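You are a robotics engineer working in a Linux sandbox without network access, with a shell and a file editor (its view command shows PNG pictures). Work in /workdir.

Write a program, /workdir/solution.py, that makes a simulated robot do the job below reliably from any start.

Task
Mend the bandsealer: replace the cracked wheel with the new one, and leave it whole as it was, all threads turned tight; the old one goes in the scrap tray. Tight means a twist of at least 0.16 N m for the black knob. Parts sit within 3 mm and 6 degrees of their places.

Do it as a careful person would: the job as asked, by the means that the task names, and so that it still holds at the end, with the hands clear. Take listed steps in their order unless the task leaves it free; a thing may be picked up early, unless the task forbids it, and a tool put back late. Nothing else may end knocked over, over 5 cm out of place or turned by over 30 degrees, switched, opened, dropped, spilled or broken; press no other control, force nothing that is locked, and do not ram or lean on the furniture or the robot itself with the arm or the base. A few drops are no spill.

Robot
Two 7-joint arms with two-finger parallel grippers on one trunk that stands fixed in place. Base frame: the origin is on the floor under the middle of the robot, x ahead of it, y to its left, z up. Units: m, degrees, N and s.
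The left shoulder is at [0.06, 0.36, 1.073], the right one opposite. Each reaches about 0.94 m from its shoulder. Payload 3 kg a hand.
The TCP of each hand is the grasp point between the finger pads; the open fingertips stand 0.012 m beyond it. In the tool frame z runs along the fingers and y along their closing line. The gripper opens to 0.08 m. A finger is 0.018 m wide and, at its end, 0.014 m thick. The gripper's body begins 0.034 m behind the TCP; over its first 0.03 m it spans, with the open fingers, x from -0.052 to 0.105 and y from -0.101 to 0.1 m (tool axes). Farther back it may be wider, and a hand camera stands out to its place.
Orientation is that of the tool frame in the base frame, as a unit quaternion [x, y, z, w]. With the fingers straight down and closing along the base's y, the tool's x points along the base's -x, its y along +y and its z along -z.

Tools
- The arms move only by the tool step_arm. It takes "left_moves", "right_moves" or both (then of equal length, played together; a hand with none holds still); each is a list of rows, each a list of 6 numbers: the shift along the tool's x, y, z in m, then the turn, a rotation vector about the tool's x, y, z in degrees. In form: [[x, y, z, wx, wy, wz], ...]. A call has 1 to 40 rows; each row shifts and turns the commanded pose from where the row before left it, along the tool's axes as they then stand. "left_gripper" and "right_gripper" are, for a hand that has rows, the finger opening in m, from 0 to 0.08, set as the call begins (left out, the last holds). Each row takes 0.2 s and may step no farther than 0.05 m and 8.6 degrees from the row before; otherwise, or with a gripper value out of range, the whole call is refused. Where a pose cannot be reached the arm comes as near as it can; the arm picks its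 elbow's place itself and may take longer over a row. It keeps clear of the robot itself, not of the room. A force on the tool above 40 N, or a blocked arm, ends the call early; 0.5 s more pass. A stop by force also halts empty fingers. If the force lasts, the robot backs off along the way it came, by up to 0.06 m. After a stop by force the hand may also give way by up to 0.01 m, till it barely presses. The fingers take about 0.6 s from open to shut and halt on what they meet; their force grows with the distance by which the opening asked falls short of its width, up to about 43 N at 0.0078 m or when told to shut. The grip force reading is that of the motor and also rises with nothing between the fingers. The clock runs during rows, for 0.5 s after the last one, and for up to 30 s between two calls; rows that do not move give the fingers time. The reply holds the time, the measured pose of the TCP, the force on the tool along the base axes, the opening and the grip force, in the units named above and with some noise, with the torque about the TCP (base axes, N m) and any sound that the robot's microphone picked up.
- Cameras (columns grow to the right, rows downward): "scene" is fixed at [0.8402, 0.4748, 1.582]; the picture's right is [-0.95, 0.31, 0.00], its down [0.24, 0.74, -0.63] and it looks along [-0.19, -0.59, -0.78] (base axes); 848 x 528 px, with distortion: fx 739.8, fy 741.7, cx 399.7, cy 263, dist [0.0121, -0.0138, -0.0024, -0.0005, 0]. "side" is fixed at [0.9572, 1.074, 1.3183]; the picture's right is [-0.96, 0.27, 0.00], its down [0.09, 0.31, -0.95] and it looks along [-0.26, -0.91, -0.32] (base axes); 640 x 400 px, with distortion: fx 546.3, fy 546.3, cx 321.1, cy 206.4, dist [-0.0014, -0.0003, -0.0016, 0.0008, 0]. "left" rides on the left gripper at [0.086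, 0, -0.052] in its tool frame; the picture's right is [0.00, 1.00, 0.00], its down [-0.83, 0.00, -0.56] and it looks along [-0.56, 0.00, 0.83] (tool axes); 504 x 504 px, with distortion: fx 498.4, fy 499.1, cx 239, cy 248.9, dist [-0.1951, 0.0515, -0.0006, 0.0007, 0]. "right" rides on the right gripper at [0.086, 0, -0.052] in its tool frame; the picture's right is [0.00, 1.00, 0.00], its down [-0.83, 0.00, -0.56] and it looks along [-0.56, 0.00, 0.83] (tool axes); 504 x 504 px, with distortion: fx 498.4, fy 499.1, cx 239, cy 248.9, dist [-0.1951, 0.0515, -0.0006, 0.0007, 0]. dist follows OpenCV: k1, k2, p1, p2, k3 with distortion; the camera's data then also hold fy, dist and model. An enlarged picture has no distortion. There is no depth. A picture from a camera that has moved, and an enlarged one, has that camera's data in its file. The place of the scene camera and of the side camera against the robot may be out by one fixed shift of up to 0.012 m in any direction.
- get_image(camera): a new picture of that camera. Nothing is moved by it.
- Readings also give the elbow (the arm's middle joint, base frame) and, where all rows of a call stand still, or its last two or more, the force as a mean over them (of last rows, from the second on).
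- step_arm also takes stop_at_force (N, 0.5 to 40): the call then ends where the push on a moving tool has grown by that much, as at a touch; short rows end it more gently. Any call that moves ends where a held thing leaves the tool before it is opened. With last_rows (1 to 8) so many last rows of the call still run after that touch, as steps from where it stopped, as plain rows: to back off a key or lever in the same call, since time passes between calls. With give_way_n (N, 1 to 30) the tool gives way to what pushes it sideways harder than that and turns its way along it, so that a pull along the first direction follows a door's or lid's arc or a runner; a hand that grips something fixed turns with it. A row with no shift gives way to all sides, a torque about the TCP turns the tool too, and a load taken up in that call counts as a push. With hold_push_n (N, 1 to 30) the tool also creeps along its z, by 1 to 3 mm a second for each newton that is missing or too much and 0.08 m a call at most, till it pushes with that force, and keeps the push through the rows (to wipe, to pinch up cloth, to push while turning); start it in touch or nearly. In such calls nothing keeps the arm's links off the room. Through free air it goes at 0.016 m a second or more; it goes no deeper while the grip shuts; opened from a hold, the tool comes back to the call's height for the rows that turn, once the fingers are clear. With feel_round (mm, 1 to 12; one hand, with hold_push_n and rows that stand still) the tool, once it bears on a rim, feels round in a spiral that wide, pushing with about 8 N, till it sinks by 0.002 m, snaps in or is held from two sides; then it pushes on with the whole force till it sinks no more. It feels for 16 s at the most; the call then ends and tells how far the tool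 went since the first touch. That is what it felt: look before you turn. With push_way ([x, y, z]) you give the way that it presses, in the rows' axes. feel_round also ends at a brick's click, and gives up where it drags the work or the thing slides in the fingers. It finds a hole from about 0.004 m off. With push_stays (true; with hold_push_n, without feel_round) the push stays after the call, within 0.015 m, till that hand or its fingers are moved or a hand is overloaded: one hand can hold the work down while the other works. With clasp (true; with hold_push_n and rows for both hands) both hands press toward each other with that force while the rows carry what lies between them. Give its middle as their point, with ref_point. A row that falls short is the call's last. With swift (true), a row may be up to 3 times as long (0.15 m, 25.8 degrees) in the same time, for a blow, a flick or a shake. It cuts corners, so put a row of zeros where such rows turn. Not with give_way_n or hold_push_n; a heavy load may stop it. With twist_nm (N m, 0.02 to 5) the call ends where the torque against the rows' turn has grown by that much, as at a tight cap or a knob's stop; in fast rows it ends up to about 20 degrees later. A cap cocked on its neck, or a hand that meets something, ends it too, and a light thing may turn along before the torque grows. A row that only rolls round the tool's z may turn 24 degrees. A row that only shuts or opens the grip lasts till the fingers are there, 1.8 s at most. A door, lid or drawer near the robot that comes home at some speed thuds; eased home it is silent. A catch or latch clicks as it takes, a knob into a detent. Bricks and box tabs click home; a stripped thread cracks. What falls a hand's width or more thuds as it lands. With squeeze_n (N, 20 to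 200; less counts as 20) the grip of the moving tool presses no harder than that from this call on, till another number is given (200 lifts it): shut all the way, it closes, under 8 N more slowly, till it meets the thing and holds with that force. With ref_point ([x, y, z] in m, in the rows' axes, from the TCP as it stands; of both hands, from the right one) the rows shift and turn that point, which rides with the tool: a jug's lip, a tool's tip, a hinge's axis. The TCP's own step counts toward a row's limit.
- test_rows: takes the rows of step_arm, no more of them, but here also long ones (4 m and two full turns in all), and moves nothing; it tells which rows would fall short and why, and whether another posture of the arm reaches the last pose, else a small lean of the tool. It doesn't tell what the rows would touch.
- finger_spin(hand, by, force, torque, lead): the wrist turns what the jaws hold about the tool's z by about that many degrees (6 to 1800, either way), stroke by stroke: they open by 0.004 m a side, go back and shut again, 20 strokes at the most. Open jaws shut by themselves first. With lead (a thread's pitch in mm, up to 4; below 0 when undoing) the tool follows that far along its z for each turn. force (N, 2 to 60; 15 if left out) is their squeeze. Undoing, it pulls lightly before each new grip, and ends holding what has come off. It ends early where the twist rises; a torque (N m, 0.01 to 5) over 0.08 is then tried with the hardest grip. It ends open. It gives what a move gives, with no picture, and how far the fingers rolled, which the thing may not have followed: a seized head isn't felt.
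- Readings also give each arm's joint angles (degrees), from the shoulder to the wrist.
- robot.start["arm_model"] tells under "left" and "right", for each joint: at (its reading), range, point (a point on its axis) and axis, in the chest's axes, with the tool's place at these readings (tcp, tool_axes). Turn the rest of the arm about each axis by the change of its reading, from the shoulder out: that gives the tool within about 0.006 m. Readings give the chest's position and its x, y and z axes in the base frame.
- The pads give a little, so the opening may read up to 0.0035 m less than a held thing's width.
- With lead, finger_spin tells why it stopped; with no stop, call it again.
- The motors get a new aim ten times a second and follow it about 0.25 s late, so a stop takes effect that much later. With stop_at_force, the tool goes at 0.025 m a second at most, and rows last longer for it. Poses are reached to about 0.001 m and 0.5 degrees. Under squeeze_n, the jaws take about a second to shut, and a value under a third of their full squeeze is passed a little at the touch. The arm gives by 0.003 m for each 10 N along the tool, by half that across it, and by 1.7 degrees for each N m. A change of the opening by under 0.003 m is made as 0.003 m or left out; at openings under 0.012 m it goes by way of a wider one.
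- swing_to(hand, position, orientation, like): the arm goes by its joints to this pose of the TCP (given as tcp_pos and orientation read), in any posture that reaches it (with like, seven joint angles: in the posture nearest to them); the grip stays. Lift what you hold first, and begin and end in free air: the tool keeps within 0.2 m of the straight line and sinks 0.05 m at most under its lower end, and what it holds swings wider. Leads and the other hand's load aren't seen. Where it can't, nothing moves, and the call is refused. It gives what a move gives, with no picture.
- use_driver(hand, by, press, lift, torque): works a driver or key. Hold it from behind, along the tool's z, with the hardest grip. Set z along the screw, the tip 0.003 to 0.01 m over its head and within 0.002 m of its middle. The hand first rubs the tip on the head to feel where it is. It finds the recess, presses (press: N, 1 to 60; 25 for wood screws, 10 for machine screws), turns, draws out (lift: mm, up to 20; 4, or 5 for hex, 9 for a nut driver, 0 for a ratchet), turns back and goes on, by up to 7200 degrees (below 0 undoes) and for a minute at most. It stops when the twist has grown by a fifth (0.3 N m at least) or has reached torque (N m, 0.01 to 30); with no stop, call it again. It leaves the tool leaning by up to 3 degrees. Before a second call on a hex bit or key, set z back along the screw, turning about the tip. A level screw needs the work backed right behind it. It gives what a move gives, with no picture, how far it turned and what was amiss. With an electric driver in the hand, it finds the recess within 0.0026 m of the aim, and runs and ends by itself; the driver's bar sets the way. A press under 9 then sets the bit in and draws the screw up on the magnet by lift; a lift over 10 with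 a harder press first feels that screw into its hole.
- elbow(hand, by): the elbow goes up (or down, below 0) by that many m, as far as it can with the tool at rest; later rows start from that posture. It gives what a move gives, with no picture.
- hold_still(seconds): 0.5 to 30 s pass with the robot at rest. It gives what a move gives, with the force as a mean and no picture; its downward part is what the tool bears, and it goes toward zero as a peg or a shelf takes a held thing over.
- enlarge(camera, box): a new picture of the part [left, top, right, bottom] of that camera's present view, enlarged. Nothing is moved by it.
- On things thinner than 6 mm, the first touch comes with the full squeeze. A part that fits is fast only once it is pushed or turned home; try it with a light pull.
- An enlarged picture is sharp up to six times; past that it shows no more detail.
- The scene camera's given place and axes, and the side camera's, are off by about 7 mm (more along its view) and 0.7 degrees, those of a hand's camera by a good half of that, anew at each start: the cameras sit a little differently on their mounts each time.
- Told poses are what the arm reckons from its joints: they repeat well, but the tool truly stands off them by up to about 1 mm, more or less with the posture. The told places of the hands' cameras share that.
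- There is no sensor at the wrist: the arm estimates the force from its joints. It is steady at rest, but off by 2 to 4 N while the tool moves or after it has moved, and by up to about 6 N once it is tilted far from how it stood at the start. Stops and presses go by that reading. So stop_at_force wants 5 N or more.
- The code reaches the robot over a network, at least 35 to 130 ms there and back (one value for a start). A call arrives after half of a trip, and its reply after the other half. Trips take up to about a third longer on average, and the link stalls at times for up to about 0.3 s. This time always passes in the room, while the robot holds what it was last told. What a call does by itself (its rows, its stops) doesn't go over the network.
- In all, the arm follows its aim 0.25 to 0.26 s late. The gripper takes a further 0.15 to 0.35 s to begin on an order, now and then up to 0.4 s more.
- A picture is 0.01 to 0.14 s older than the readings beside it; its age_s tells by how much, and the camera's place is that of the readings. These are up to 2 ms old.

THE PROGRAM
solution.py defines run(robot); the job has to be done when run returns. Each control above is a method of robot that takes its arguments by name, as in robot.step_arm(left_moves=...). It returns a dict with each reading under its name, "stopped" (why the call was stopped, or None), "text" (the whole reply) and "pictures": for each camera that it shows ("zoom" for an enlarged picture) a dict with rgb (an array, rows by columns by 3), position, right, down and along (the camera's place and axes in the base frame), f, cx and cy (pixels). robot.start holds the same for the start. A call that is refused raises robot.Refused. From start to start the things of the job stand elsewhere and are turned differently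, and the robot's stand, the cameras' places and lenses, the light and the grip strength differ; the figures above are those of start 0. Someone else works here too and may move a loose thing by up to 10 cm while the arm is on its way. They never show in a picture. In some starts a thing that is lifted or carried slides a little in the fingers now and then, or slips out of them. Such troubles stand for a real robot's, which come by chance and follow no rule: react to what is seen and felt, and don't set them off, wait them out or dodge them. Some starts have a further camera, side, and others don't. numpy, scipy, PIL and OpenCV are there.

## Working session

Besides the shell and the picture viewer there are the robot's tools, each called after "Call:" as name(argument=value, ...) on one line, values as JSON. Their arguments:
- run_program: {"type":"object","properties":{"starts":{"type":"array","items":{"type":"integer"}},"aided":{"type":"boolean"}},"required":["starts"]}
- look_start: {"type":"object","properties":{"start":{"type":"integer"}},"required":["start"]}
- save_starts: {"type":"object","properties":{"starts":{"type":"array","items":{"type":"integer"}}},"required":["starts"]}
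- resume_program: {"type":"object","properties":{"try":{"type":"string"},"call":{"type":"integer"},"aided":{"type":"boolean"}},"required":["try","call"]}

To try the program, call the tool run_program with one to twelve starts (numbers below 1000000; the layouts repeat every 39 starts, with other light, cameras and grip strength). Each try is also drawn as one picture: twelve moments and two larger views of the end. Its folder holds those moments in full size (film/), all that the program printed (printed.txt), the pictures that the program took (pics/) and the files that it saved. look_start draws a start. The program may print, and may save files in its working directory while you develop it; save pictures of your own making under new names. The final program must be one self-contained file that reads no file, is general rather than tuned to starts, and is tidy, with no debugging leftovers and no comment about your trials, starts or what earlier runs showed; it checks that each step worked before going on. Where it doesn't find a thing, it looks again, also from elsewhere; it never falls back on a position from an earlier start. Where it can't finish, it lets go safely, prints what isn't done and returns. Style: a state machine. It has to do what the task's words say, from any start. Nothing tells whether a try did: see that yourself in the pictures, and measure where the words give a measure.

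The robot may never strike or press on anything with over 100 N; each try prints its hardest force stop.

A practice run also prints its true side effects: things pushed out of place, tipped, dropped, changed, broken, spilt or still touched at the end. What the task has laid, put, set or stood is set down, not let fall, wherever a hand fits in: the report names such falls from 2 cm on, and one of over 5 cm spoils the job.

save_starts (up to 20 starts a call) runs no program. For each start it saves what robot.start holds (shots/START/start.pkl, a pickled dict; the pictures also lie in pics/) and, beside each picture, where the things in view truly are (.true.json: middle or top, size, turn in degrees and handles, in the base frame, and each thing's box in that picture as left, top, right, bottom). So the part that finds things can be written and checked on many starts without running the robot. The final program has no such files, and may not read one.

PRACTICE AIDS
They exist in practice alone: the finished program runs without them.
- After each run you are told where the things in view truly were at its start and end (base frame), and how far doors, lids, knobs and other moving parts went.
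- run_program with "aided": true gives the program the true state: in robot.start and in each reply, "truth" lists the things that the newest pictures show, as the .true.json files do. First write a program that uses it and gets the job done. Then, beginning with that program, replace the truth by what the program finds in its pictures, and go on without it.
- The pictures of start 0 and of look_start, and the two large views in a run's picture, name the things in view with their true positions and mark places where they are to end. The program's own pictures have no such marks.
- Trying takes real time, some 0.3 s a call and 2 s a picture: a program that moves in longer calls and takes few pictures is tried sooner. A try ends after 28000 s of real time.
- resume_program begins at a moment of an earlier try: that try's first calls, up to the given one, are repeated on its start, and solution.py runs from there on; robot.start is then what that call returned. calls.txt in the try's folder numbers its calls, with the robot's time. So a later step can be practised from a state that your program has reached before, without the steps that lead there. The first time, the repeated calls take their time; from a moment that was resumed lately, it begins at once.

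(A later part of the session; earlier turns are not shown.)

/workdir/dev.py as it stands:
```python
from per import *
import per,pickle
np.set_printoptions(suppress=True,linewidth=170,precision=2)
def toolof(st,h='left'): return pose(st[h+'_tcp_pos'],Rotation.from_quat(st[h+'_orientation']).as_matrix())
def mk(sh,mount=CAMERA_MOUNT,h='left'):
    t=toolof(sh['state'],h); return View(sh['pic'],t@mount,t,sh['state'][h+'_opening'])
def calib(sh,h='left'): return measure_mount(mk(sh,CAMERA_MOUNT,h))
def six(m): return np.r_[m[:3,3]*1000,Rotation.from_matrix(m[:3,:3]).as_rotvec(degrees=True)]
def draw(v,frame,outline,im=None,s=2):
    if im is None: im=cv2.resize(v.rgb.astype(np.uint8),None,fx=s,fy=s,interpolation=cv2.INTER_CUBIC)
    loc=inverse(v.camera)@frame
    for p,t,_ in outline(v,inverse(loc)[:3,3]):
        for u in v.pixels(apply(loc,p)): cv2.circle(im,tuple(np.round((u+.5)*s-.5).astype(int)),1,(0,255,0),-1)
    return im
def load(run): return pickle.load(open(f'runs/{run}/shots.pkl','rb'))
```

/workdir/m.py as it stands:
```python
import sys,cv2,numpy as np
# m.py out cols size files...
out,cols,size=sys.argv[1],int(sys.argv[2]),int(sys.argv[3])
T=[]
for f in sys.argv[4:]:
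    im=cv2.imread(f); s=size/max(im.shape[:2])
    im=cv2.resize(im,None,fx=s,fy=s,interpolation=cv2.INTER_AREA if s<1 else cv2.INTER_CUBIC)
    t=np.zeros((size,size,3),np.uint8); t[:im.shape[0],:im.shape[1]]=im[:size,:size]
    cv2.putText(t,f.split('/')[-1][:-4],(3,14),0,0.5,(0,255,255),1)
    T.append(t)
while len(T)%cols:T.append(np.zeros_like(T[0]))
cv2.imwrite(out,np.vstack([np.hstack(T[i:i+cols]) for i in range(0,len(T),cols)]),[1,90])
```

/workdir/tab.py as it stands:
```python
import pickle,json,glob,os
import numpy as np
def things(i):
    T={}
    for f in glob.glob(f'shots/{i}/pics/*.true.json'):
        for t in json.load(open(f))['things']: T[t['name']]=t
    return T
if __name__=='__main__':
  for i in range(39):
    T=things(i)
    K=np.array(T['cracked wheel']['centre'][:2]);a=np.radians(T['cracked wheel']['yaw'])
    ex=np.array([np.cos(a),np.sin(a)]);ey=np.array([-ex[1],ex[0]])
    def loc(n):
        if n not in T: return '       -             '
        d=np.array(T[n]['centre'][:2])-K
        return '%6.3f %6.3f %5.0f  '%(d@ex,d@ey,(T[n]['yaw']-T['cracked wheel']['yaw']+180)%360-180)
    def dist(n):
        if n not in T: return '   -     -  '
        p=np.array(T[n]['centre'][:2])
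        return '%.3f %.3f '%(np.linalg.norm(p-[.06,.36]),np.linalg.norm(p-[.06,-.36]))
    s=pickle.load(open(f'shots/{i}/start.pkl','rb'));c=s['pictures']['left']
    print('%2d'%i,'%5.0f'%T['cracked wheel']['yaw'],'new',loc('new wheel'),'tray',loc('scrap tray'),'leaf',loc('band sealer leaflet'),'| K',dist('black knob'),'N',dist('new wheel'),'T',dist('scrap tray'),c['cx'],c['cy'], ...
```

```bash
cd /workdir; python3 tab.py; cat shots/1/pics/*scene.true.json | head -c 3000; ls runs/*/pics | head -80; cat geo.py | head -60
```

```text
 0  -135 new  0.069 -0.076   164   tray  0.184  0.065     9   leaf        -              | K 0.732 0.792  N 0.637 0.710  T 0.752 0.635  239.0 248.9 -0.1951
 1  -135 new -0.209  0.008   113   tray  0.178  0.078    10   leaf        -              | K 0.528 0.722  N 0.648 0.931  T 0.562 0.546  239.0 248.9 -0.1951
 2  -180 new -0.153  0.213  -149   tray  0.179  0.175    32   leaf -0.057  0.396    -2   | K 0.801 0.629  N 1.059 0.753  T 0.822 0.421  239.0 248.9 -0.1951
 3  -180 new -0.015  0.168  -109   tray  0.145  0.151    25   leaf -0.038  0.403     1   | K 0.816 0.452  N 0.968 0.483  T 0.886 0.325  239.0 248.9 -0.1951
 4  -135 new -0.273 -0.025   145   tray  0.216  0.153   -19   leaf        -              | K 0.621 0.726  N 0.740 0.997  T 0.735 0.555  239.0 248.9 -0.1951
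 5  -135 new -0.180  0.103   -69   tray  0.169  0.083    -4   leaf -0.004  0.317     2   | K 0.574 0.723  N 0.748 0.912  T 0.617 0.564  239.0 248.9 -0.1951
 6  -135 new -0.049  0.154    70   tray  0.214  0.133     7   leaf  0.029  0.359     7   | K 0.574 0.723  N 0.736 0.792  T 0.666 0.533  239.0 248.9 -0.1951
 7  -135 new -0.263  0.181    73   tray  0.200  0.144    18   leaf        -              | K 0.574 0.723  N 0.859 1.007  T 0.677 0.549  239.0 248.9 -0.1951
 8  -135 new -0.202  0.153   -80   tray  0.213  0.047    19   leaf  0.069  0.322    -3   | K 0.574 0.723  N 0.802 0.942  T 0.581 0.515  239.0 248.9 -0.1951
 9  -135 new -0.240  0.112   -26   tray  0.208  0.119    -8   leaf        -              | K 0.506 0.776  N 0.742 1.013  T 0.554 0.566  239.0 248.9 -0.1951
10  -135 new -0.348  0.054   -37   tray  0.218  0.133    -1   leaf -0.057  0.362     8   | K 0.668 0.732  N 0.886 1.084  T 0.766 0.566  239.0 248.9 -0.1951
11  -135 new -0.262  0.108   155   tray  0.202  0.071    -6   leaf  0.027  0.376    -8   | K 0.595 0.773  N 0.829 1.043  T 0.607 0.578  239.0 248.9 -0.1951
12  -135 new -0.190  0.110   179   tray  0.218  0.066     8   leaf  0.011  0.305     0   | K 0.574 0.723  N 0.759 0.922  T 0.600 0.513  239.0 248.9 -0.1951
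13  -135 new -0.229  0.076    19   tray  0.173  0.091     1   leaf        -              | K 0.550 0.773  N 0.745 1.003  T 0.581 0.603  239.0 248.9 -0.1951
14  -135 new -0.077 -0.064    61   tray  0.202  0.052    30   leaf -0.014  0.342    -7   | K 0.668 0.732  N 0.638 0.801  T 0.685 0.549  239.0 248.9 -0.1951
15  -135 new -0.177  0.162    59   tray  0.157  0.160    36   leaf  0.066  0.380    -1   | K 0.506 0.776  N 0.740 0.953  T 0.602 0.621  239.0 248.9 -0.1951
16  -135 new -0.221  0.066  -154   tray  0.182  0.086    16   leaf        -              | K 0.551 0.773  N 0.732 0.994  T 0.576 0.593  239.0 248.9 -0.1951
17  -135 new -0.173  0.135   -83   tray  0.197  0.065    26   leaf -0.093  0.313     1   | K 0.550 0.773  N 0.757 0.952  T 0.552 0.578  239.0 248.9 -0.1951
18  -135 new -0.202  0.123     9   tray  0.168  0.063     6   leaf        -              | K 0.506 0.776  N 0.725 0.976  T 0.505 0.605  239.0 248.9 -0.1951
19  -180 new -0.053  0.184    98   tray  0.212  0.126     8   leaf  0.010  0.394    -2   | K 0.875 0.551  N 1.054 0.620  T 0.875 0.349  239.0 248.9 -0.1951
20   -90 new -0.286  0.096    -7   tray        -              leaf        -              | K 0.860 0.683  N 0.802 0.884  T    -     -   239.0 248.9 -0.1951
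21  -180 new -0.274  0.196   105   tray  0.192  0.069   -20   leaf  0.043  0.365     7   | K 0.729 0.535  N 1.062 0.774  T 0.674 0.331  239.0 248.9 -0.1951
22  -135 new -0.279  0.066   178   tray  0.166  0.026     9   leaf -0.071  0.317    -3   | K 0.574 0.723  N 0.776 1.005  T 0.561 0.559  239.0 248.9 -0.1951
23  -135 new -0.322  0.065   -49   tray  0.182  0.019    27   leaf -0.105  0.273   -11   | K 0.621 0.726  N 0.841 1.054  T 0.603 0.549  239.0 248.9 -0.1951
24  -135 new -0.059  0.168    -4   tray  0.193  0.128    17   leaf  0.021  0.362    -8   | K 0.595 0.773  N 0.772 0.854  T 0.665 0.599  239.0 248.9 -0.1951
25  -135 new -0.103  0.174   133   tray  0.206  0.074    12   leaf -0.042  0.359     1   | K 0.574 0.723  N 0.775 0.849  T 0.607 0.525  239.0 248.9 -0.1951
26  -135 new -0.325  0.148    30   tray  0.173  0.117   -20   leaf  0.025  0.331    -6   | K 0.574 0.723  N 0.869 1.062  T 0.651 0.567  239.0 248.9 -0.1951
27  -180 new -0.197  0.095    74   tray  0.203  0.122   -26   leaf        -              | K 0.871 0.607  N 1.078 0.797  T 0.851 0.398  239.0 248.9 -0.1951
28  -135 new -0.185  0.176   153   tray  0.177  0.103   -11   leaf  0.061  0.345     1   | K 0.528 0.722  N 0.770 0.919  T 0.587 0.551  239.0 248.9 -0.1951
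29  -180 new -0.008  0.141    98   tray  0.135  0.151     6   leaf  0.000  0.375    -1   | K 0.775 0.459  N 0.898 0.461  T 0.843 0.321  239.0 248.9 -0.1951
30  -135 new -0.217  0.210  -178   tray  0.225  0.081     7   leaf  0.069  0.387     6   | K 0.574 0.723  N 0.859 0.968  T 0.614 0.509  239.0 248.9 -0.1951
31  -135 new -0.022  0.136   -84   tray  0.132  0.153    27   leaf        -              | K 0.668 0.732  N 0.804 0.788  T 0.790 0.652  239.0 248.9 -0.1951
32  -135 new  0.036  0.159   116   tray        -              leaf        -              | K 0.618 0.822  N 0.745 0.807  T    -     -   239.0 248.9 -0.1951
33  -135 new -0.103 -0.065   -86   tray  0.175  0.090   -22   leaf  0.065  0.395     0   | K 0.668 0.732  N 0.650 0.827  T 0.724 0.587  239.0 248.9 -0.1951
34   -90 new -0.361  0.062  -138   tray  0.161  0.109   -17   leaf        -              | K 0.860 0.683  N 0.747 0.897  T 1.048 0.770  239.0 248.9 -0.1951
35  -180 new -0.293  0.226  -134   tray  0.140  0.141    26   leaf  0.047  0.355    -2   | K 0.729 0.535  N 1.096 0.794  T 0.762 0.363  239.0 248.9 -0.1951
36  -135 new -0.201  0.095   -84   tray  0.213  0.093    13   leaf -0.097  0.278    -6   | K 0.550 0.773  N 0.741 0.976  T 0.578 0.564  239.0 248.9 -0.1951
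37  -180 new -0.239  0.033    55   tray  0.160  0.137    21   leaf  0.026  0.336     2   | K 0.845 0.502  N 1.028 0.739  T 0.886 0.354  239.0 248.9 -0.1951
38  -180 new -0.274  0.114   -44   tray  0.170  0.068    29   leaf  0.053  0.353     2   | K 0.816 0.452  N 1.075 0.728  T 0.800 0.281  239.0 248.9 -0.1951
{"time_s": 0.0, "things": [{"name": "new wheel", "centre": [0.706, 0.311, 0.752], "size": [0.052, 0.052, 0.024], "yaw": -22.0, "tilt": 0, "foot_top_z": [0.74, 0.764], "box": [314, 446, 360, 494]}, {"name": "black knob", "centre": [0.552, 0.169, 0.846], "size": [0.03, 0.03, 0.02], "yaw": -135.0, "tilt": 0, "foot_top_z": [0.836, 0.856], "box": [387, 286, 409, 311]}, {"name": "cracked wheel", "centre": [0.552, 0.169, 0.824], "size": [0.052, 0.052, 0.024], "yaw": -135.0, "tilt": 0, "foot_top_z": [0.812, 0.836], "box": [378, 295, 418, 329]}, {"name": "band scrap", "top": [0.481, -0.012, 0.744], "size": [0.104, 0.124], "yaw": -125.0}, {"name": "scrap tray", "centre": [0.481, -0.012, 0.755], "size": [0.11, 0.13, 0.03], "yaw": -125.0, "tilt": 0, "foot_top_z": [0.74, 0.77], "box": [342, 230, 429, 282]}]}runs/003_start1/pics:
000_left.json
000_left.png
000_right.json
000_right.png
000_scene.json
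000_scene.png
000_side.json
000_side.png
001_zoom.json
001_zoom.png
003_left.json
003_left.png
005_left.json
005_left.png
006_zoom.json
006_zoom.png
009_left.json
009_left.png
011_left.json
011_left.png
014_left.json
014_left.png

runs/004_start1/pics:
000_left.json
000_left.png
000_right.json
000_right.png
000_scene.json
000_scene.png
000_side.json
000_side.png
003_left.json
003_left.png
006_left.json
006_left.png
009_left.json
009_left.png
012_left.json
012_left.png
015_left.json
015_left.png
018_left.json
018_left.png
021_left.json
021_left.png
024_left.json
024_left.png
026_left.json
026_left.png

runs/005_start1/pics:
030_left.json
030_left.png
033_left.json
033_left.png
035_left.json
035_left.png
036_zoom.json
036_zoom.png
038_left.json
038_left.png
041_left.json
041_left.png
043_left.json
043_left.png
047_left.json
047_left.png
050_left.json
050_left.png
053_left.json
053_left.png
054_zoom.json
054_zoom.png
056_left.json
056_left.png
057_zoom.json
057_zoom.png
060_left.json
import numpy as np, cv2, pickle
from scipy.spatial.transform import Rotation as Rot
from scipy.optimize import least_squares
from scipy.ndimage import map_coordinates
from lib0 import proj
def toolpose(sh,h='left'):
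    s=sh['state']; return np.array(s[h+'_tcp_pos']),Rot.from_quat(s[h+'_orientation']).as_matrix()
def fixed(sh,d):
    """camera corrected by d (shift in camera axes, rotvec in camera axes)"""
    c=dict(sh['pic']); A=np.stack([c['right'],c['down'],c['along']],1)
    u,_,vt=np.linalg.svd(A);A=u@vt
    c['position']=c['position']+A@d[:3]
    A=A@Rot.from_rotvec(d[3:6]).as_matrix()
    c['right'],c['down'],c['along']=A.T
    return c
def ortho(c,O,ex,ey,xr,yr,z,res):
    xs=np.arange(xr[0],xr[1],res);ys=np.arange(yr[1],yr[0],-res)
    X,Y=np.meshgrid(xs,ys)
    P=O+X[...,None]*ex+Y[...,None]*ey+[0,0,z]
    uv=proj(c,P).astype(np.float32)
    return cv2.remap(c['rgb'],uv[...,0],uv[...,1],cv2.INTER_CUBIC)
def edges(c,img,P,Q,rng):
    u=proj(c,P);n=proj(c,Q)-u
    # normal from tangent is better, approximate by given offset
    n/=np.linalg.norm(n,axis=1)[:,None]
    t=np.arange(-rng,rng+.01,.25)
    S=u[:,None]+t[None,:,None]*n[:,None]
    pr=map_coordinates(img,[S[...,1],S[...,0]],order=1,mode='nearest')
    g=cv2.GaussianBlur(np.gradient(pr,axis=1),(0,0),sigmaX=2.5,sigmaY=0.01)
    k=np.clip(g.argmax(1),1,len(t)-2);i=np.arange(len(u))
    a,b,cc=g[i,k-1],g[i,k],g[i,k+1]
    off=t[k]+.25*np.clip(.5*(a-cc)/(a-2*b+cc-1e-9),-1,1)
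    ok=(u>3).all(1)&(u<500).all(1)
    return u+off[:,None]*n,n,b*ok
```

View /workdir/start0/pics/000_scene.png

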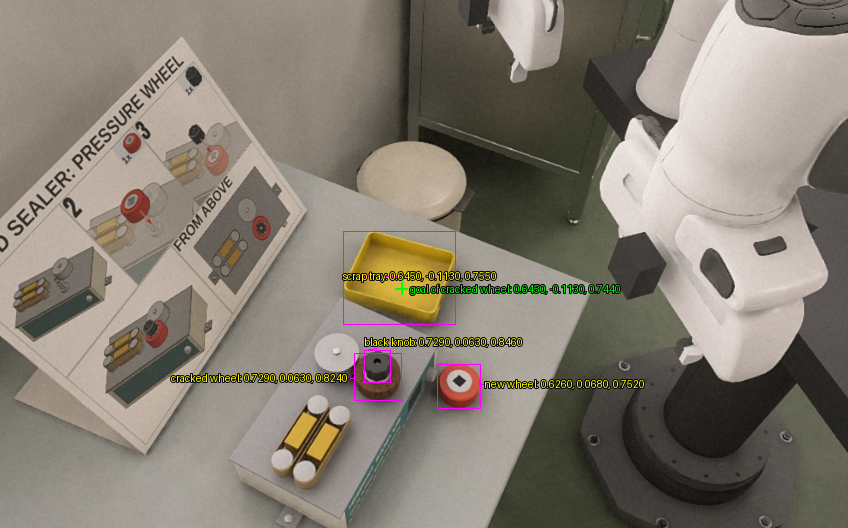

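```bash
cd /workdir; python3 - <<'E'
import cv2,numpy as np
ids=[1,2,10,20,26,29,31,34,38]
T=[]
for i in ids:
    im=cv2.imread(f'shots/{i}/pics/000_scene.png'); im=cv2.resize(im,(636,396),interpolation=cv2.INTER_AREA)
    cv2.putText(im,str(i),(5,25),0,0.9,(0,0,255),2);T.append(im)
cv2.imwrite('v/a.jpg',np.vstack([np.hstack(T[i:i+3]) for i in (0,3,6)]),[1,88])
E
ls runs/005_start1/pics/*.png runs/006_start1/pics/*.png runs/007_start26/pics/*.png | tr '\n' ' '
```

```text
runs/005_start1/pics/030_left.png runs/005_start1/pics/033_left.png runs/005_start1/pics/035_left.png runs/005_start1/pics/036_zoom.png runs/005_start1/pics/038_left.png runs/005_start1/pics/041_left.png runs/005_start1/pics/043_left.png runs/005_start1/pics/047_left.png runs/005_start1/pics/050_left.png runs/005_start1/pics/053_left.png runs/005_start1/pics/054_zoom.png runs/005_start1/pics/056_left.png runs/005_start1/pics/057_zoom.png runs/005_start1/pics/060_left.png runs/005_start1/pics/061_zoom.png runs/006_start1/pics/078_left.png runs/006_start1/pics/080_left.png runs/006_start1/pics/083_left.png runs/006_start1/pics/091_left.png runs/006_start1/pics/093_left.png runs/007_start26/pics/000_left.png runs/007_start26/pics/000_right.png runs/007_start26/pics/000_scene.png runs/007_start26/pics/000_side.png runs/007_start26/pics/028_left.png runs/007_start26/pics/029_zoom.png runs/007_start26/pics/030_zoom.png runs/007_start26/pics/032_left.png runs/007_start26/pics/033_zoom.png runs/007_start26/pics/034_zoom.png runs/007_start26/pics/036_left.png runs/007_start26/pics/037_zoom.png runs/007_start26/pics/038_zoom.png runs/007_start26/pics/043_left.png runs/007_start26/pics/045_left.png runs/007_start26/pics/048_left.png runs/007_start26/pics/050_left.png runs/007_start26/pics/052_left.png runs/007_start26/pics/055_left.png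 runs/007_start26/pics/057_left.png runs/007_start26/pics/059_left.png runs/007_start26/pics/062_left.png runs/007_start26/pics/064_left.png runs/007_start26/pics/066_left.png runs/007_start26/pics/069_left.png runs/007_start26/pics/072_left.png runs/007_start26/pics/075_left.png runs/007_start26/pics/077_left.png runs/007_start26/pics/079_left.png 
```

View /workdir/v/a.jpg

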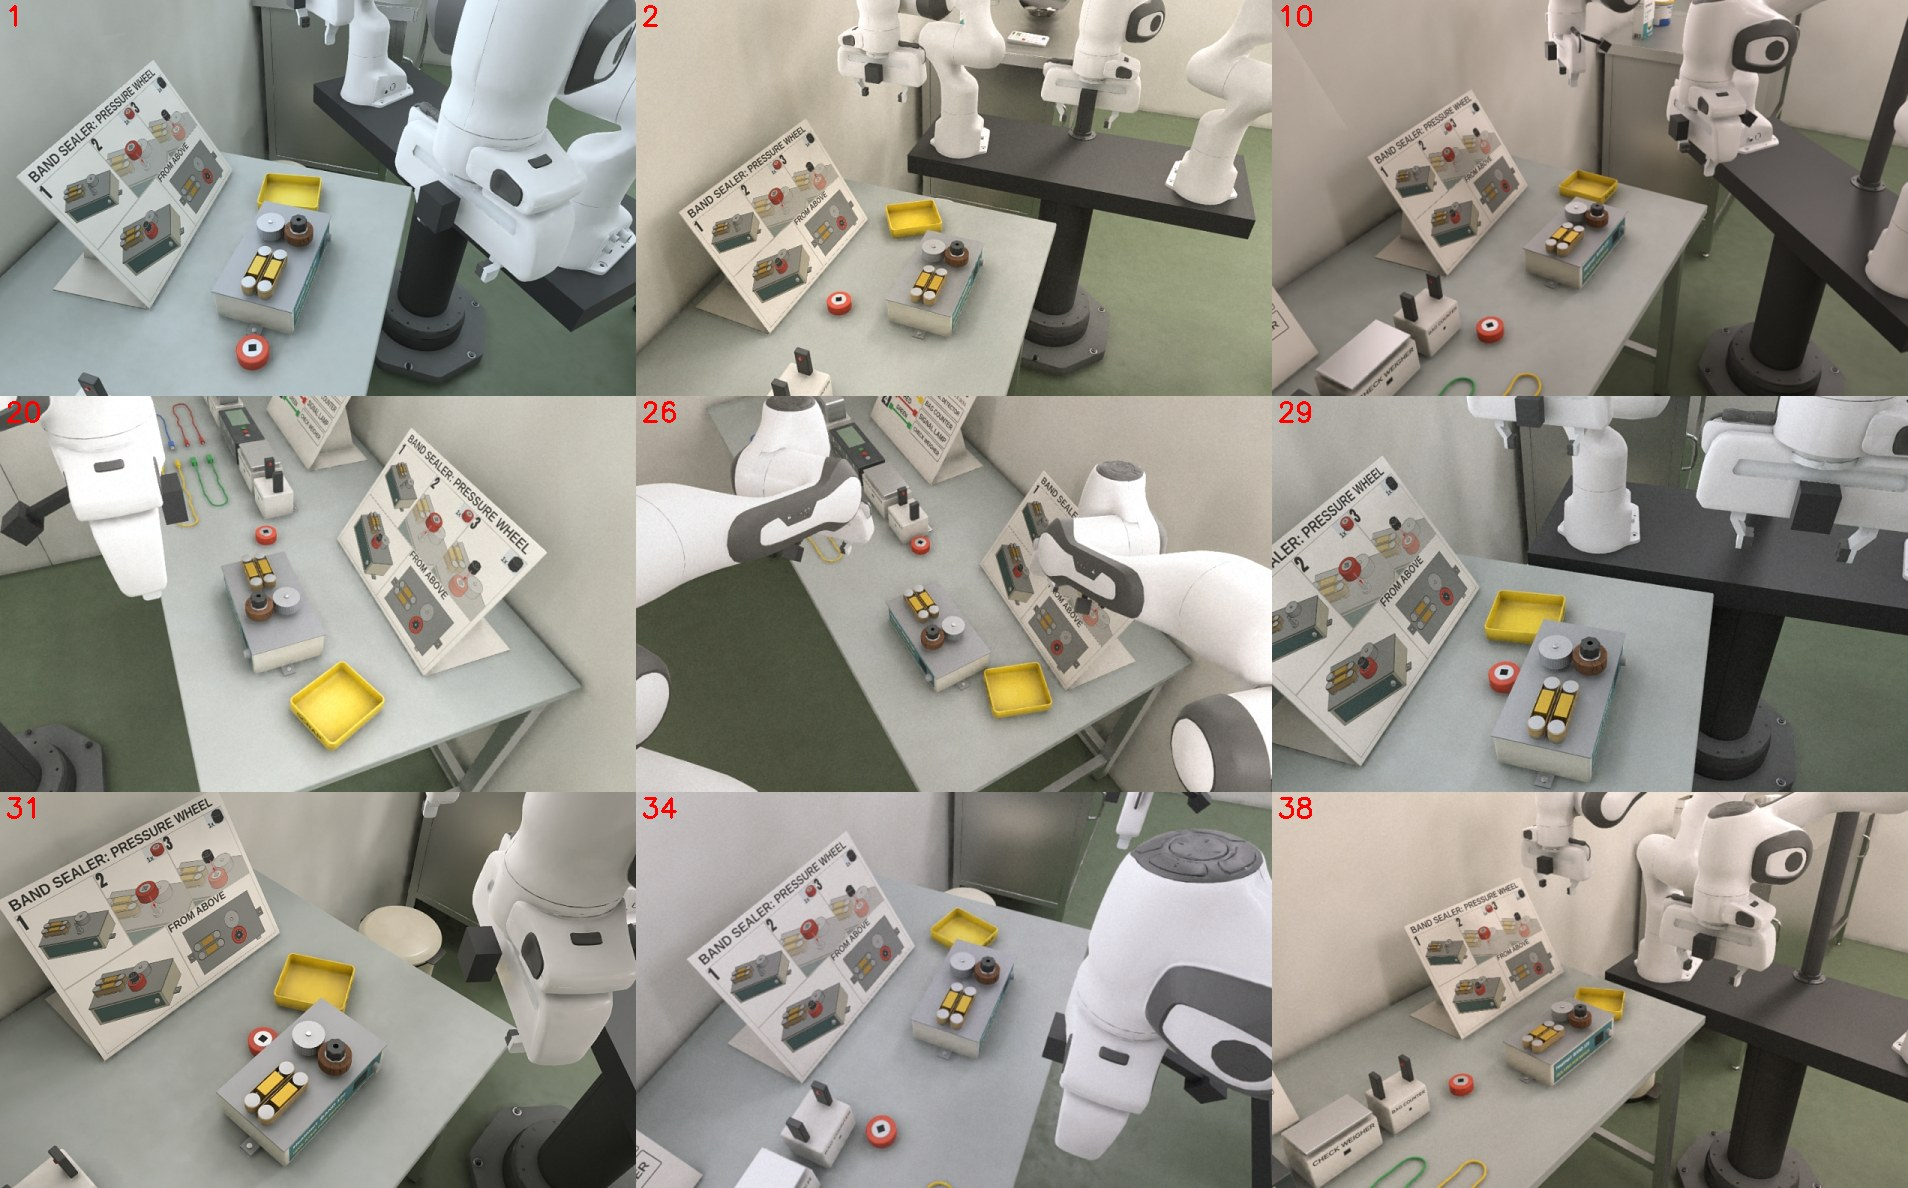

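```bash
cd /workdir; python3 m.py v/a.jpg 5 380 runs/003_start1/pics/00{3,5,9}_left.png runs/003_start1/pics/01{1,4}_left.png runs/005_start1/pics/0{30,33,35,38,41,43,47,50,53,56}_left.png runs/006_start1/pics/0{78,80,83,91,93}_left.png; cat t5.py | head -70
```

```text
from dev import *
S3=load('003_start1');S4=load('004_start1');S5=load('005_start1')
m=calib([s for s in S5 if 'box' not in s][-2])
def mko(P):
    R,a,b,ch,cz,br=P
    def outline(view,eye):
        shade=np.log(view.light+.05)
        def lobed(z,inset,near,sign):
            pts,to,im=rim(KNOB_R,z,shade,None if near is None else eye,near,sign,96)
            an=np.arctan2(pts[:,1],pts[:,0])
            pts[:,:2]*=((R-inset-a*(1-np.cos(8*an))-b*(1-np.cos(16*an)))/KNOB_R)[:,None]
            return pts,to,im
        return [rim(br,0,shade,count=24),lobed(-cz,0,False,1),lobed(cz-KNOB_H,0,True,1),lobed(0,ch,True,-1),lobed(-cz,0,True,-1)]
    return outline
z=[s for s in S3 if 'box' in s and s['cam']=='left'][0]
data=[(mk(z,m),[.552,.169,.856],-135)]
for sh in (S4[0],S4[1],S4[7],S4[8],S5[1]):
    t=[t for t in sh['truth'] if t['name']=='black knob'][0]
    data.append((mk(sh,m),np.array(t['centre'])+UP*.01,t['yaw']))
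P=np.array([.015,.0006,0,.001,.001,.0042])
F=[fit_outline(v,pose(p,turn('z',y+22.5)),mko(P),[.003]*3+[3,3,10],(12,7,4,2.5))[0] for v,p,y in data]
for it in range(4):
    obs=[]
    for (v,_,_),f in zip(data,F):
        eye=inverse(inverse(v.camera)@f)[:3,3]
        for k,e in enumerate(mko(P)(v,eye)):
            p,px,n,tr=find_edges(v,f,lambda v,eye:[e],2.5*v.focal[0]/498,True)
            obs.append((v,f,k,p,px,n))
    def model(P,k,p):
        R,a,b,ch,cz,br=P;an=np.arctan2(p[:,1],p[:,0])
        r=R-a*(1-np.cos(8*an))-b*(1-np.cos(16*an))
        r,zz=[(br+0*r,0),(r,-cz),(r,cz-KNOB_H),(r-ch,0),(r,-cz)][k]
        return np.stack([r*np.cos(an),r*np.sin(an),zz+0*r],1)
    def res(x,split=False):
        r=[]
        for j,(v,f,k,p,px,n) in enumerate(obs):
            i=j//5;g=nudge(f,x[6+6*i:12+6*i]*[1,1,1,3000,3000,3000])
            r.append(((v.project(apply(g,model(x[:6],k,p)))-px)*n).sum(1)*498/v.focal[0])
        return r if split else np.concatenate(r)
    o=least_squares(res,np.r_[P,np.zeros(6*len(F))],loss='cauchy',f_scale=.4,x_scale=1e-3);P=o.x[:6]
    F=[nudge(f,o.x[6+6*i:12+6*i]*[1,1,1,3000,3000,3000]) for i,f in enumerate(F)]
    print(P*1000,np.median(abs(o.fun)))
rr=res(o.x,True)
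for i,((v,p,y),f) in enumerate(zip(data,F)):
    print(six(inverse(pose(p,turn('z',y)))@f),(inverse(v.tool)@f)[:3,3]*1000,['%.2f(%d)'%(np.median(abs(r)),len(r)) for r in rr[5*i:5*i+5]])
```

View /workdir/v/a.jpg

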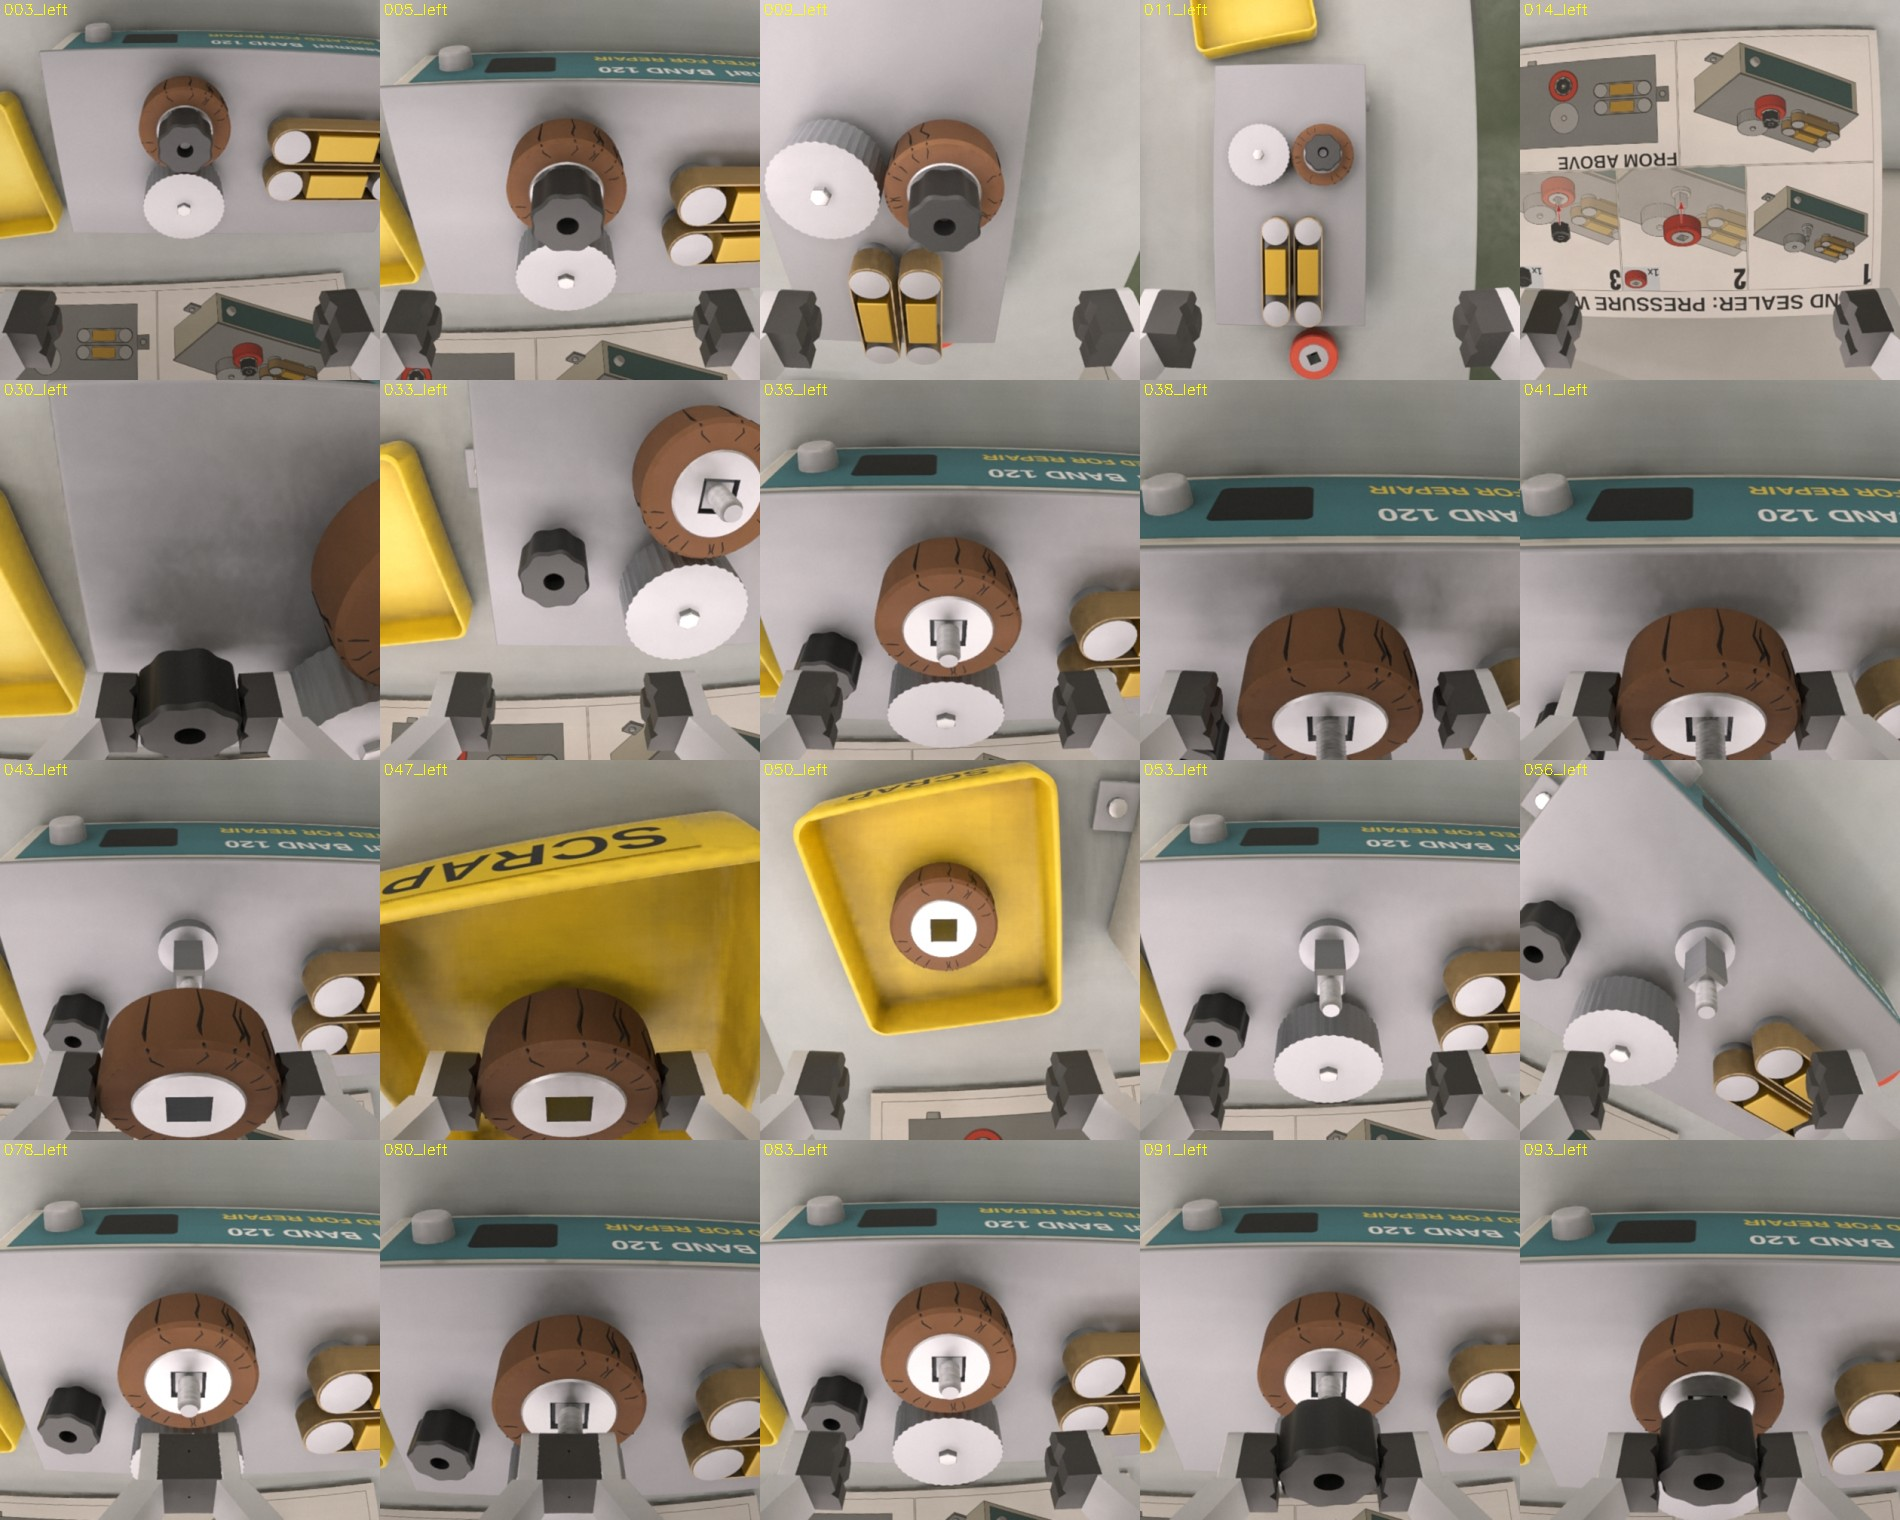

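```bash
cd /workdir; cat solution.py | sed -n '/^def run/,$p'; cat runs/007_start26/printed.txt | cut -c1-260 | tail -40; python3 m.py v/a.jpg 5 380 runs/007_start26/pics/0{43,45,48,50,52,55,57,59,62,64,66,69,72,75,77}_left.png
```

```text
def run(robot):
    x=X(robot); x.h='left'
    K=np.array([0.588,0.134,0.0]); ez=np.array([0,0,1.])
    ex=np.array([np.cos(np.radians(-135)),np.sin(np.radians(-135)),0]); ey=np.array([-ex[1],ex[0],0])
    x.go('right',[0.36,-0.46,1.15],down(0))
    A=K-0.26*ex+0.0*ey+ez*0.85
    x.go('left',A+ez*0.1,down(-45))
    x.go('left',A,down(-45))
    print('target',A)
    for i in range(2): x.call('step_arm',left_moves=[[0]*6]*2)
    for i in range(3): x.go('left',A,down(-45))
    for d in (1,1,1,-1,-1,-1): x.call('step_arm',left_moves=[[0.0005*d,0,0,0,0,0]])
    for d in (1,1,-1,-1): x.call('step_arm',left_moves=[[0,0,0,0.4*d,0,0]])
    for d in (1,-1,1,-1): x.call('step_arm',left_moves=[[0.01*d,0,0,0,0,0]])
    for w in (0.08,0.06,0.03):
        x.grip('left',w)
        c=x.pic('left','finger')
        p,R=x.pose('left')
        for sgn in (-1,1):
            u=proj(c,p+R@[0,sgn*(w/2+0.005),0.003]); u=np.clip(u,70,434)
            x.zoom('left',[u[0]-70,u[1]-70,u[0]+70,u[1]+70],'finger')
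    x.grip('left',0.08)
    x.go('left',A+ez*0.1,down(-45))
    C=K+ez*0.84+0.02*ey
    for yaw,lean,d in [(-45,0,0.17),(-45,0,0.25),(0,0,0.18),(45,0,0.2),(90,0,0.18),(45,-25,0.25),(-45,-25,0.22),(-45,15,0.25),(-90,0,0.2),(-135,0,0.18),(-180,0,0.2),(-135,-25,0.25)]:
        p,R=look(C,yaw,lean,d)
        x.go('left',p,R); x.pic('left','cal')
    x.go('left',K+ez*1.1,down(-45))
    for q in [(0.05,0.05),(-0.15,0.05),(-0.35,0.0),(-0.33,0.15)]:
        p,R=look(K+q[0]*ex+q[1]*ey+ez*0.74,-30,-10,0.5)
        x.go('left',p,R); x.pic('left','env')
    x.save()
step_a t 9.0 [0.772, 0.3176, 0.8499] [0.38, 0.925, -0.001, 0.002] [-0.9, -0.8, 1.3] [0.17, -0.09, -0.05] 0.0802 0.0 q7 -38.9  
step_a t 9.8 [0.7721, 0.3177, 0.8499] [0.384, 0.923, 0.002, -0.001] [0.0, -0.7, 0.4] [0.26, 0.21, 0.08] 0.0802 0.1 q7 -39.0  
step_a t 10.6 [0.7721, 0.3179, 0.8501] [0.384, 0.924, 0.002, 0.0] [-0.2, -0.8, 1.4] [0.36, 0.01, 0.15] 0.0802 0.1 q7 -39.0  
step_a t 11.3 [0.7721, 0.318, 0.8501] [0.383, 0.924, -0.002, 0.003] [-0.7, -0.4, 1.4] [0.24, 0.05, 0.26] 0.0802 0.1 q7 -39.4  
step_a t 12.1 [0.7721, 0.3181, 0.8501] [0.383, 0.924, -0.002, 0.003] [-0.8, -0.5, 1.3] [0.24, 0.05, 0.25] 0.0802 0.1 q7 -39.4  
step_a t 12.8 [0.7711, 0.3189, 0.8501] [0.383, 0.924, -0.002, 0.003] [-0.9, -0.9, 1.7] [0.34, -0.02, 0.37] 0.0802 0.1 q7 -39.4  
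step_a t 13.6 [0.771, 0.3188, 0.85] [0.383, 0.924, -0.002, 0.003] [-0.9, -0.8, 1.7] [0.33, -0.02, 0.37] 0.0802 0.0 q7 -39.4  
step_a t 14.4 [0.7711, 0.3189, 0.85] [0.383, 0.924, -0.002, 0.003] [-1.1, -0.9, 1.5] [0.34, -0.04, 0.37] 0.0802 0.1 q7 -39.4  
step_a t 15.1 [0.7711, 0.3189, 0.85] [0.383, 0.924, -0.002, 0.003] [-0.9, -0.8, 1.5] [0.34, -0.02, 0.37] 0.0802 0.0 q7 -39.4  
step_a t 15.9 [0.7722, 0.3177, 0.8502] [0.383, 0.924, -0.002, 0.003] [-0.4, -1.0, 1.1] [0.27, 0.07, 0.23] 0.0802 0.0 q7 -39.4  
step_a t 16.7 [0.7719, 0.3177, 0.8501] [0.379, 0.926, -0.005, -0.001] [-0.7, 0.7, 0.8] [-0.05, -0.05, 0.19] 0.0802 0.1 q7 -39.0  
step_a t 17.6 [0.7719, 0.3177, 0.8503] [0.38, 0.925, -0.011, -0.002] [-0.1, -0.3, 0.2] [0.12, 0.01, 0.15] 0.0802 0.0 q7 -39.5  
step_a t 18.4 [0.7719, 0.3177, 0.8502] [0.379, 0.926, -0.004, -0.001] [-0.1, -0.8, 1.5] [0.24, -0.18, 0.17] 0.0802 0.1 q7 -39.0  
step_a t 19.1 [0.7719, 0.3176, 0.8502] [0.38, 0.925, -0.005, -0.001] [-0.2, -0.7, 1.6] [0.24, -0.2, 0.19] 0.0802 0.1 q7 -39.0  
step_a t 19.9 [0.7652, 0.3255, 0.8499] [0.38, 0.925, -0.005, 0.0] [-1.3, -1.0, 0.6] [0.38, -0.26, 0.16] 0.0802 0.1 q7 -39.6  
step_a t 20.6 [0.7719, 0.3184, 0.8503] [0.379, 0.925, -0.004, -0.001] [-0.1, 0.2, 1.4] [0.06, 0.17, 0.21] 0.0802 0.0 q7 -39.0  
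step_a t 21.4 [0.7649, 0.3248, 0.85] [0.379, 0.925, -0.005, 0.0] [-1.0, -1.2, 0.6] [0.33, -0.2, 0.14] 0.0802 0.0 q7 -39.6  
step_a t 22.2 [0.7713, 0.3179, 0.8501] [0.379, 0.925, -0.004, -0.001] [-0.2, -0.4, 0.7] [0.25, 0.16, 0.23] 0.0802 0.1 q7 -39.0  
step_a gripper=0.08 t 22.9 [0.7713, 0.3178, 0.8501] [0.379, 0.925, -0.004, -0.001] [-0.2, -0.5, 0.8] [0.28, 0.15, 0.24] 0.0802 0.0 q7 -39.0  
step_a gripper=0.06 t 24.4 [0.7713, 0.3178, 0.8501] [0.379, 0.925, -0.004, -0.001] [-0.1, -0.4, 0.8] [0.27, 0.15, 0.25] 0.06 0.0 q7 -39.0  
step_a gripper=0.03 t 26.0 [0.7713, 0.3178, 0.8501] [0.379, 0.925, -0.004, -0.001] [-0.1, -0.5, 0.8] [0.27, 0.16, 0.25] 0.03 0.1 q7 -39.0  
step_a gripper=0.08 t 27.6 [0.7713, 0.3177, 0.8501] [0.379, 0.925, -0.004, -0.001] [-0.2, -0.4, 0.9] [0.27, 0.15, 0.24] 0.0798 0.0 q7 -39.0  
step_a t 28.8 [0.7719, 0.3187, 0.9495] [0.384, 0.924, 0.002, 0.001] [-0.8, 1.2, 0.3] [-0.09, -0.05, 0.11] 0.0798 0.1 q7 -39.5  
step_a t 30.7 [0.5954, 0.1267, 0.9295] [0.383, 0.924, -0.001, 0.002] [-0.6, 0.7, 0.5] [0.05, 0.09, 0.08] 0.0798 0.0 q7 -18.2  
step_a t 31.8 [0.5636, 0.1577, 0.994] [0.383, 0.924, 0.001, 0.001] [-0.2, 0.1, 1.3] [0.02, -0.13, 0.08] 0.0798 0.0 q7 -22.2  
step_a t 33.6 [0.5864, 0.1211, 0.9368] [-0.002, 1.0, -0.001, -0.001] [-1.0, -0.8, 2.1] [0.21, -0.1, 0.18] 0.0798 0.0 q7 26.8  
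step_a t 35.5 [0.5836, 0.1008, 0.9529] [-0.383, 0.924, 0.002, 0.001] [-1.2, -1.4, -0.4] [0.21, 0.15, -0.04] 0.0798 0.0 q7 72.7  
step_a t 37.3 [0.6022, 0.1041, 0.9364] [-0.706, 0.708, -0.001, -0.002] [-0.9, 0.0, 1.6] [0.13, -0.09, 0.16] 0.0798 0.1 q7 114.5  
step_a t 39.5 [0.6129, 0.131, 1.0033] [-0.372, 0.902, -0.082, -0.202] [0.7, 0.4, 0.5] [0.25, 0.0, 0.3] 0.0798 0.0 q7 52.9  
step_a t 42.6 [0.6165, 0.1048, 0.973] [0.373, 0.902, 0.084, -0.202] [0.9, 0.1, 0.2] [0.07, 0.09, 0.34] 0.0798 0.0 q7 -11.4  
step_a t 44.5 [0.5367, 0.1864, 0.9749] [0.381, 0.915, -0.048, 0.124] [-0.9, -1.0, 0.3] [0.2, -0.01, 0.21] 0.0798 0.1 q7 -38.8  
step_a t 46.3 [0.6028, 0.1465, 0.9532] [0.706, 0.708, -0.004, -0.002] [-0.5, 0.0, 0.8] [0.08, 0.09, 0.13] 0.0798 0.1 q7 -64.6  
step_a t 48.2 [0.6128, 0.1306, 0.9368] [0.925, 0.381, 0.003, -0.001] [-1.3, -0.4, 0.8] [0.23, -0.18, 0.12] 0.0798 0.1 q7 -105.7  
step_a t 50.0 [0.628, 0.1195, 0.9533] [1.0, 0.002, 0.0, 0.001] [-1.1, -0.9, 0.1] [0.08, 0.05, 0.15] 0.0798 0.0 q7 -148.1  
step_a t 52.1 [0.5916, 0.1093, 1.0031] [0.901, 0.376, 0.201, -0.08] [-0.1, 0.3, 0.4] [0.28, -0.19, -0.02] 0.0798 0.1 q7 -80.3  
step_a t 55.1 [0.5886, 0.1332, 1.1004] [0.383, 0.924, -0.001, -0.002] [-1.2, -2.2, 1.8] [0.24, -0.04, 0.02] 0.0798 0.0 q7 -21.1  
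step_a t 56.3 [0.4751, 0.1291, 1.1287] [0.256, 0.963, 0.025, -0.083] [0.7, 0.7, -0.3] [0.22, -0.12, 0.18] 0.0798 0.0 q7 -2.7  
step_a t 57.9 [0.6179, 0.2685, 1.1298] [0.262, 0.961, 0.021, -0.088] [-0.2, -0.8, 0.7] [0.09, 0.1, 0.16] 0.0798 0.1 q7 -18.6  
step_a t 59.8 [0.7223, 0.446, 1.1301] [0.255, 0.963, 0.023, -0.083] [-1.2, 0.8, 0.7] [-0.14, -0.25, 0.14] 0.0798 0.1 q7 -34.3  
step_a t 61.5 [0.7825, 0.3664, 1.1288] [0.259, 0.962, 0.024, -0.08] [0.4, 1.8, 0.5] [-0.07, 0.04, 0.27] 0.0798 0.0 q7 -30.2  ['left hand out of reach, approached as far as the arm can: row 3 (row 3: the arm is stretched; short by 0.015 m and 0.0 degrees)']
```

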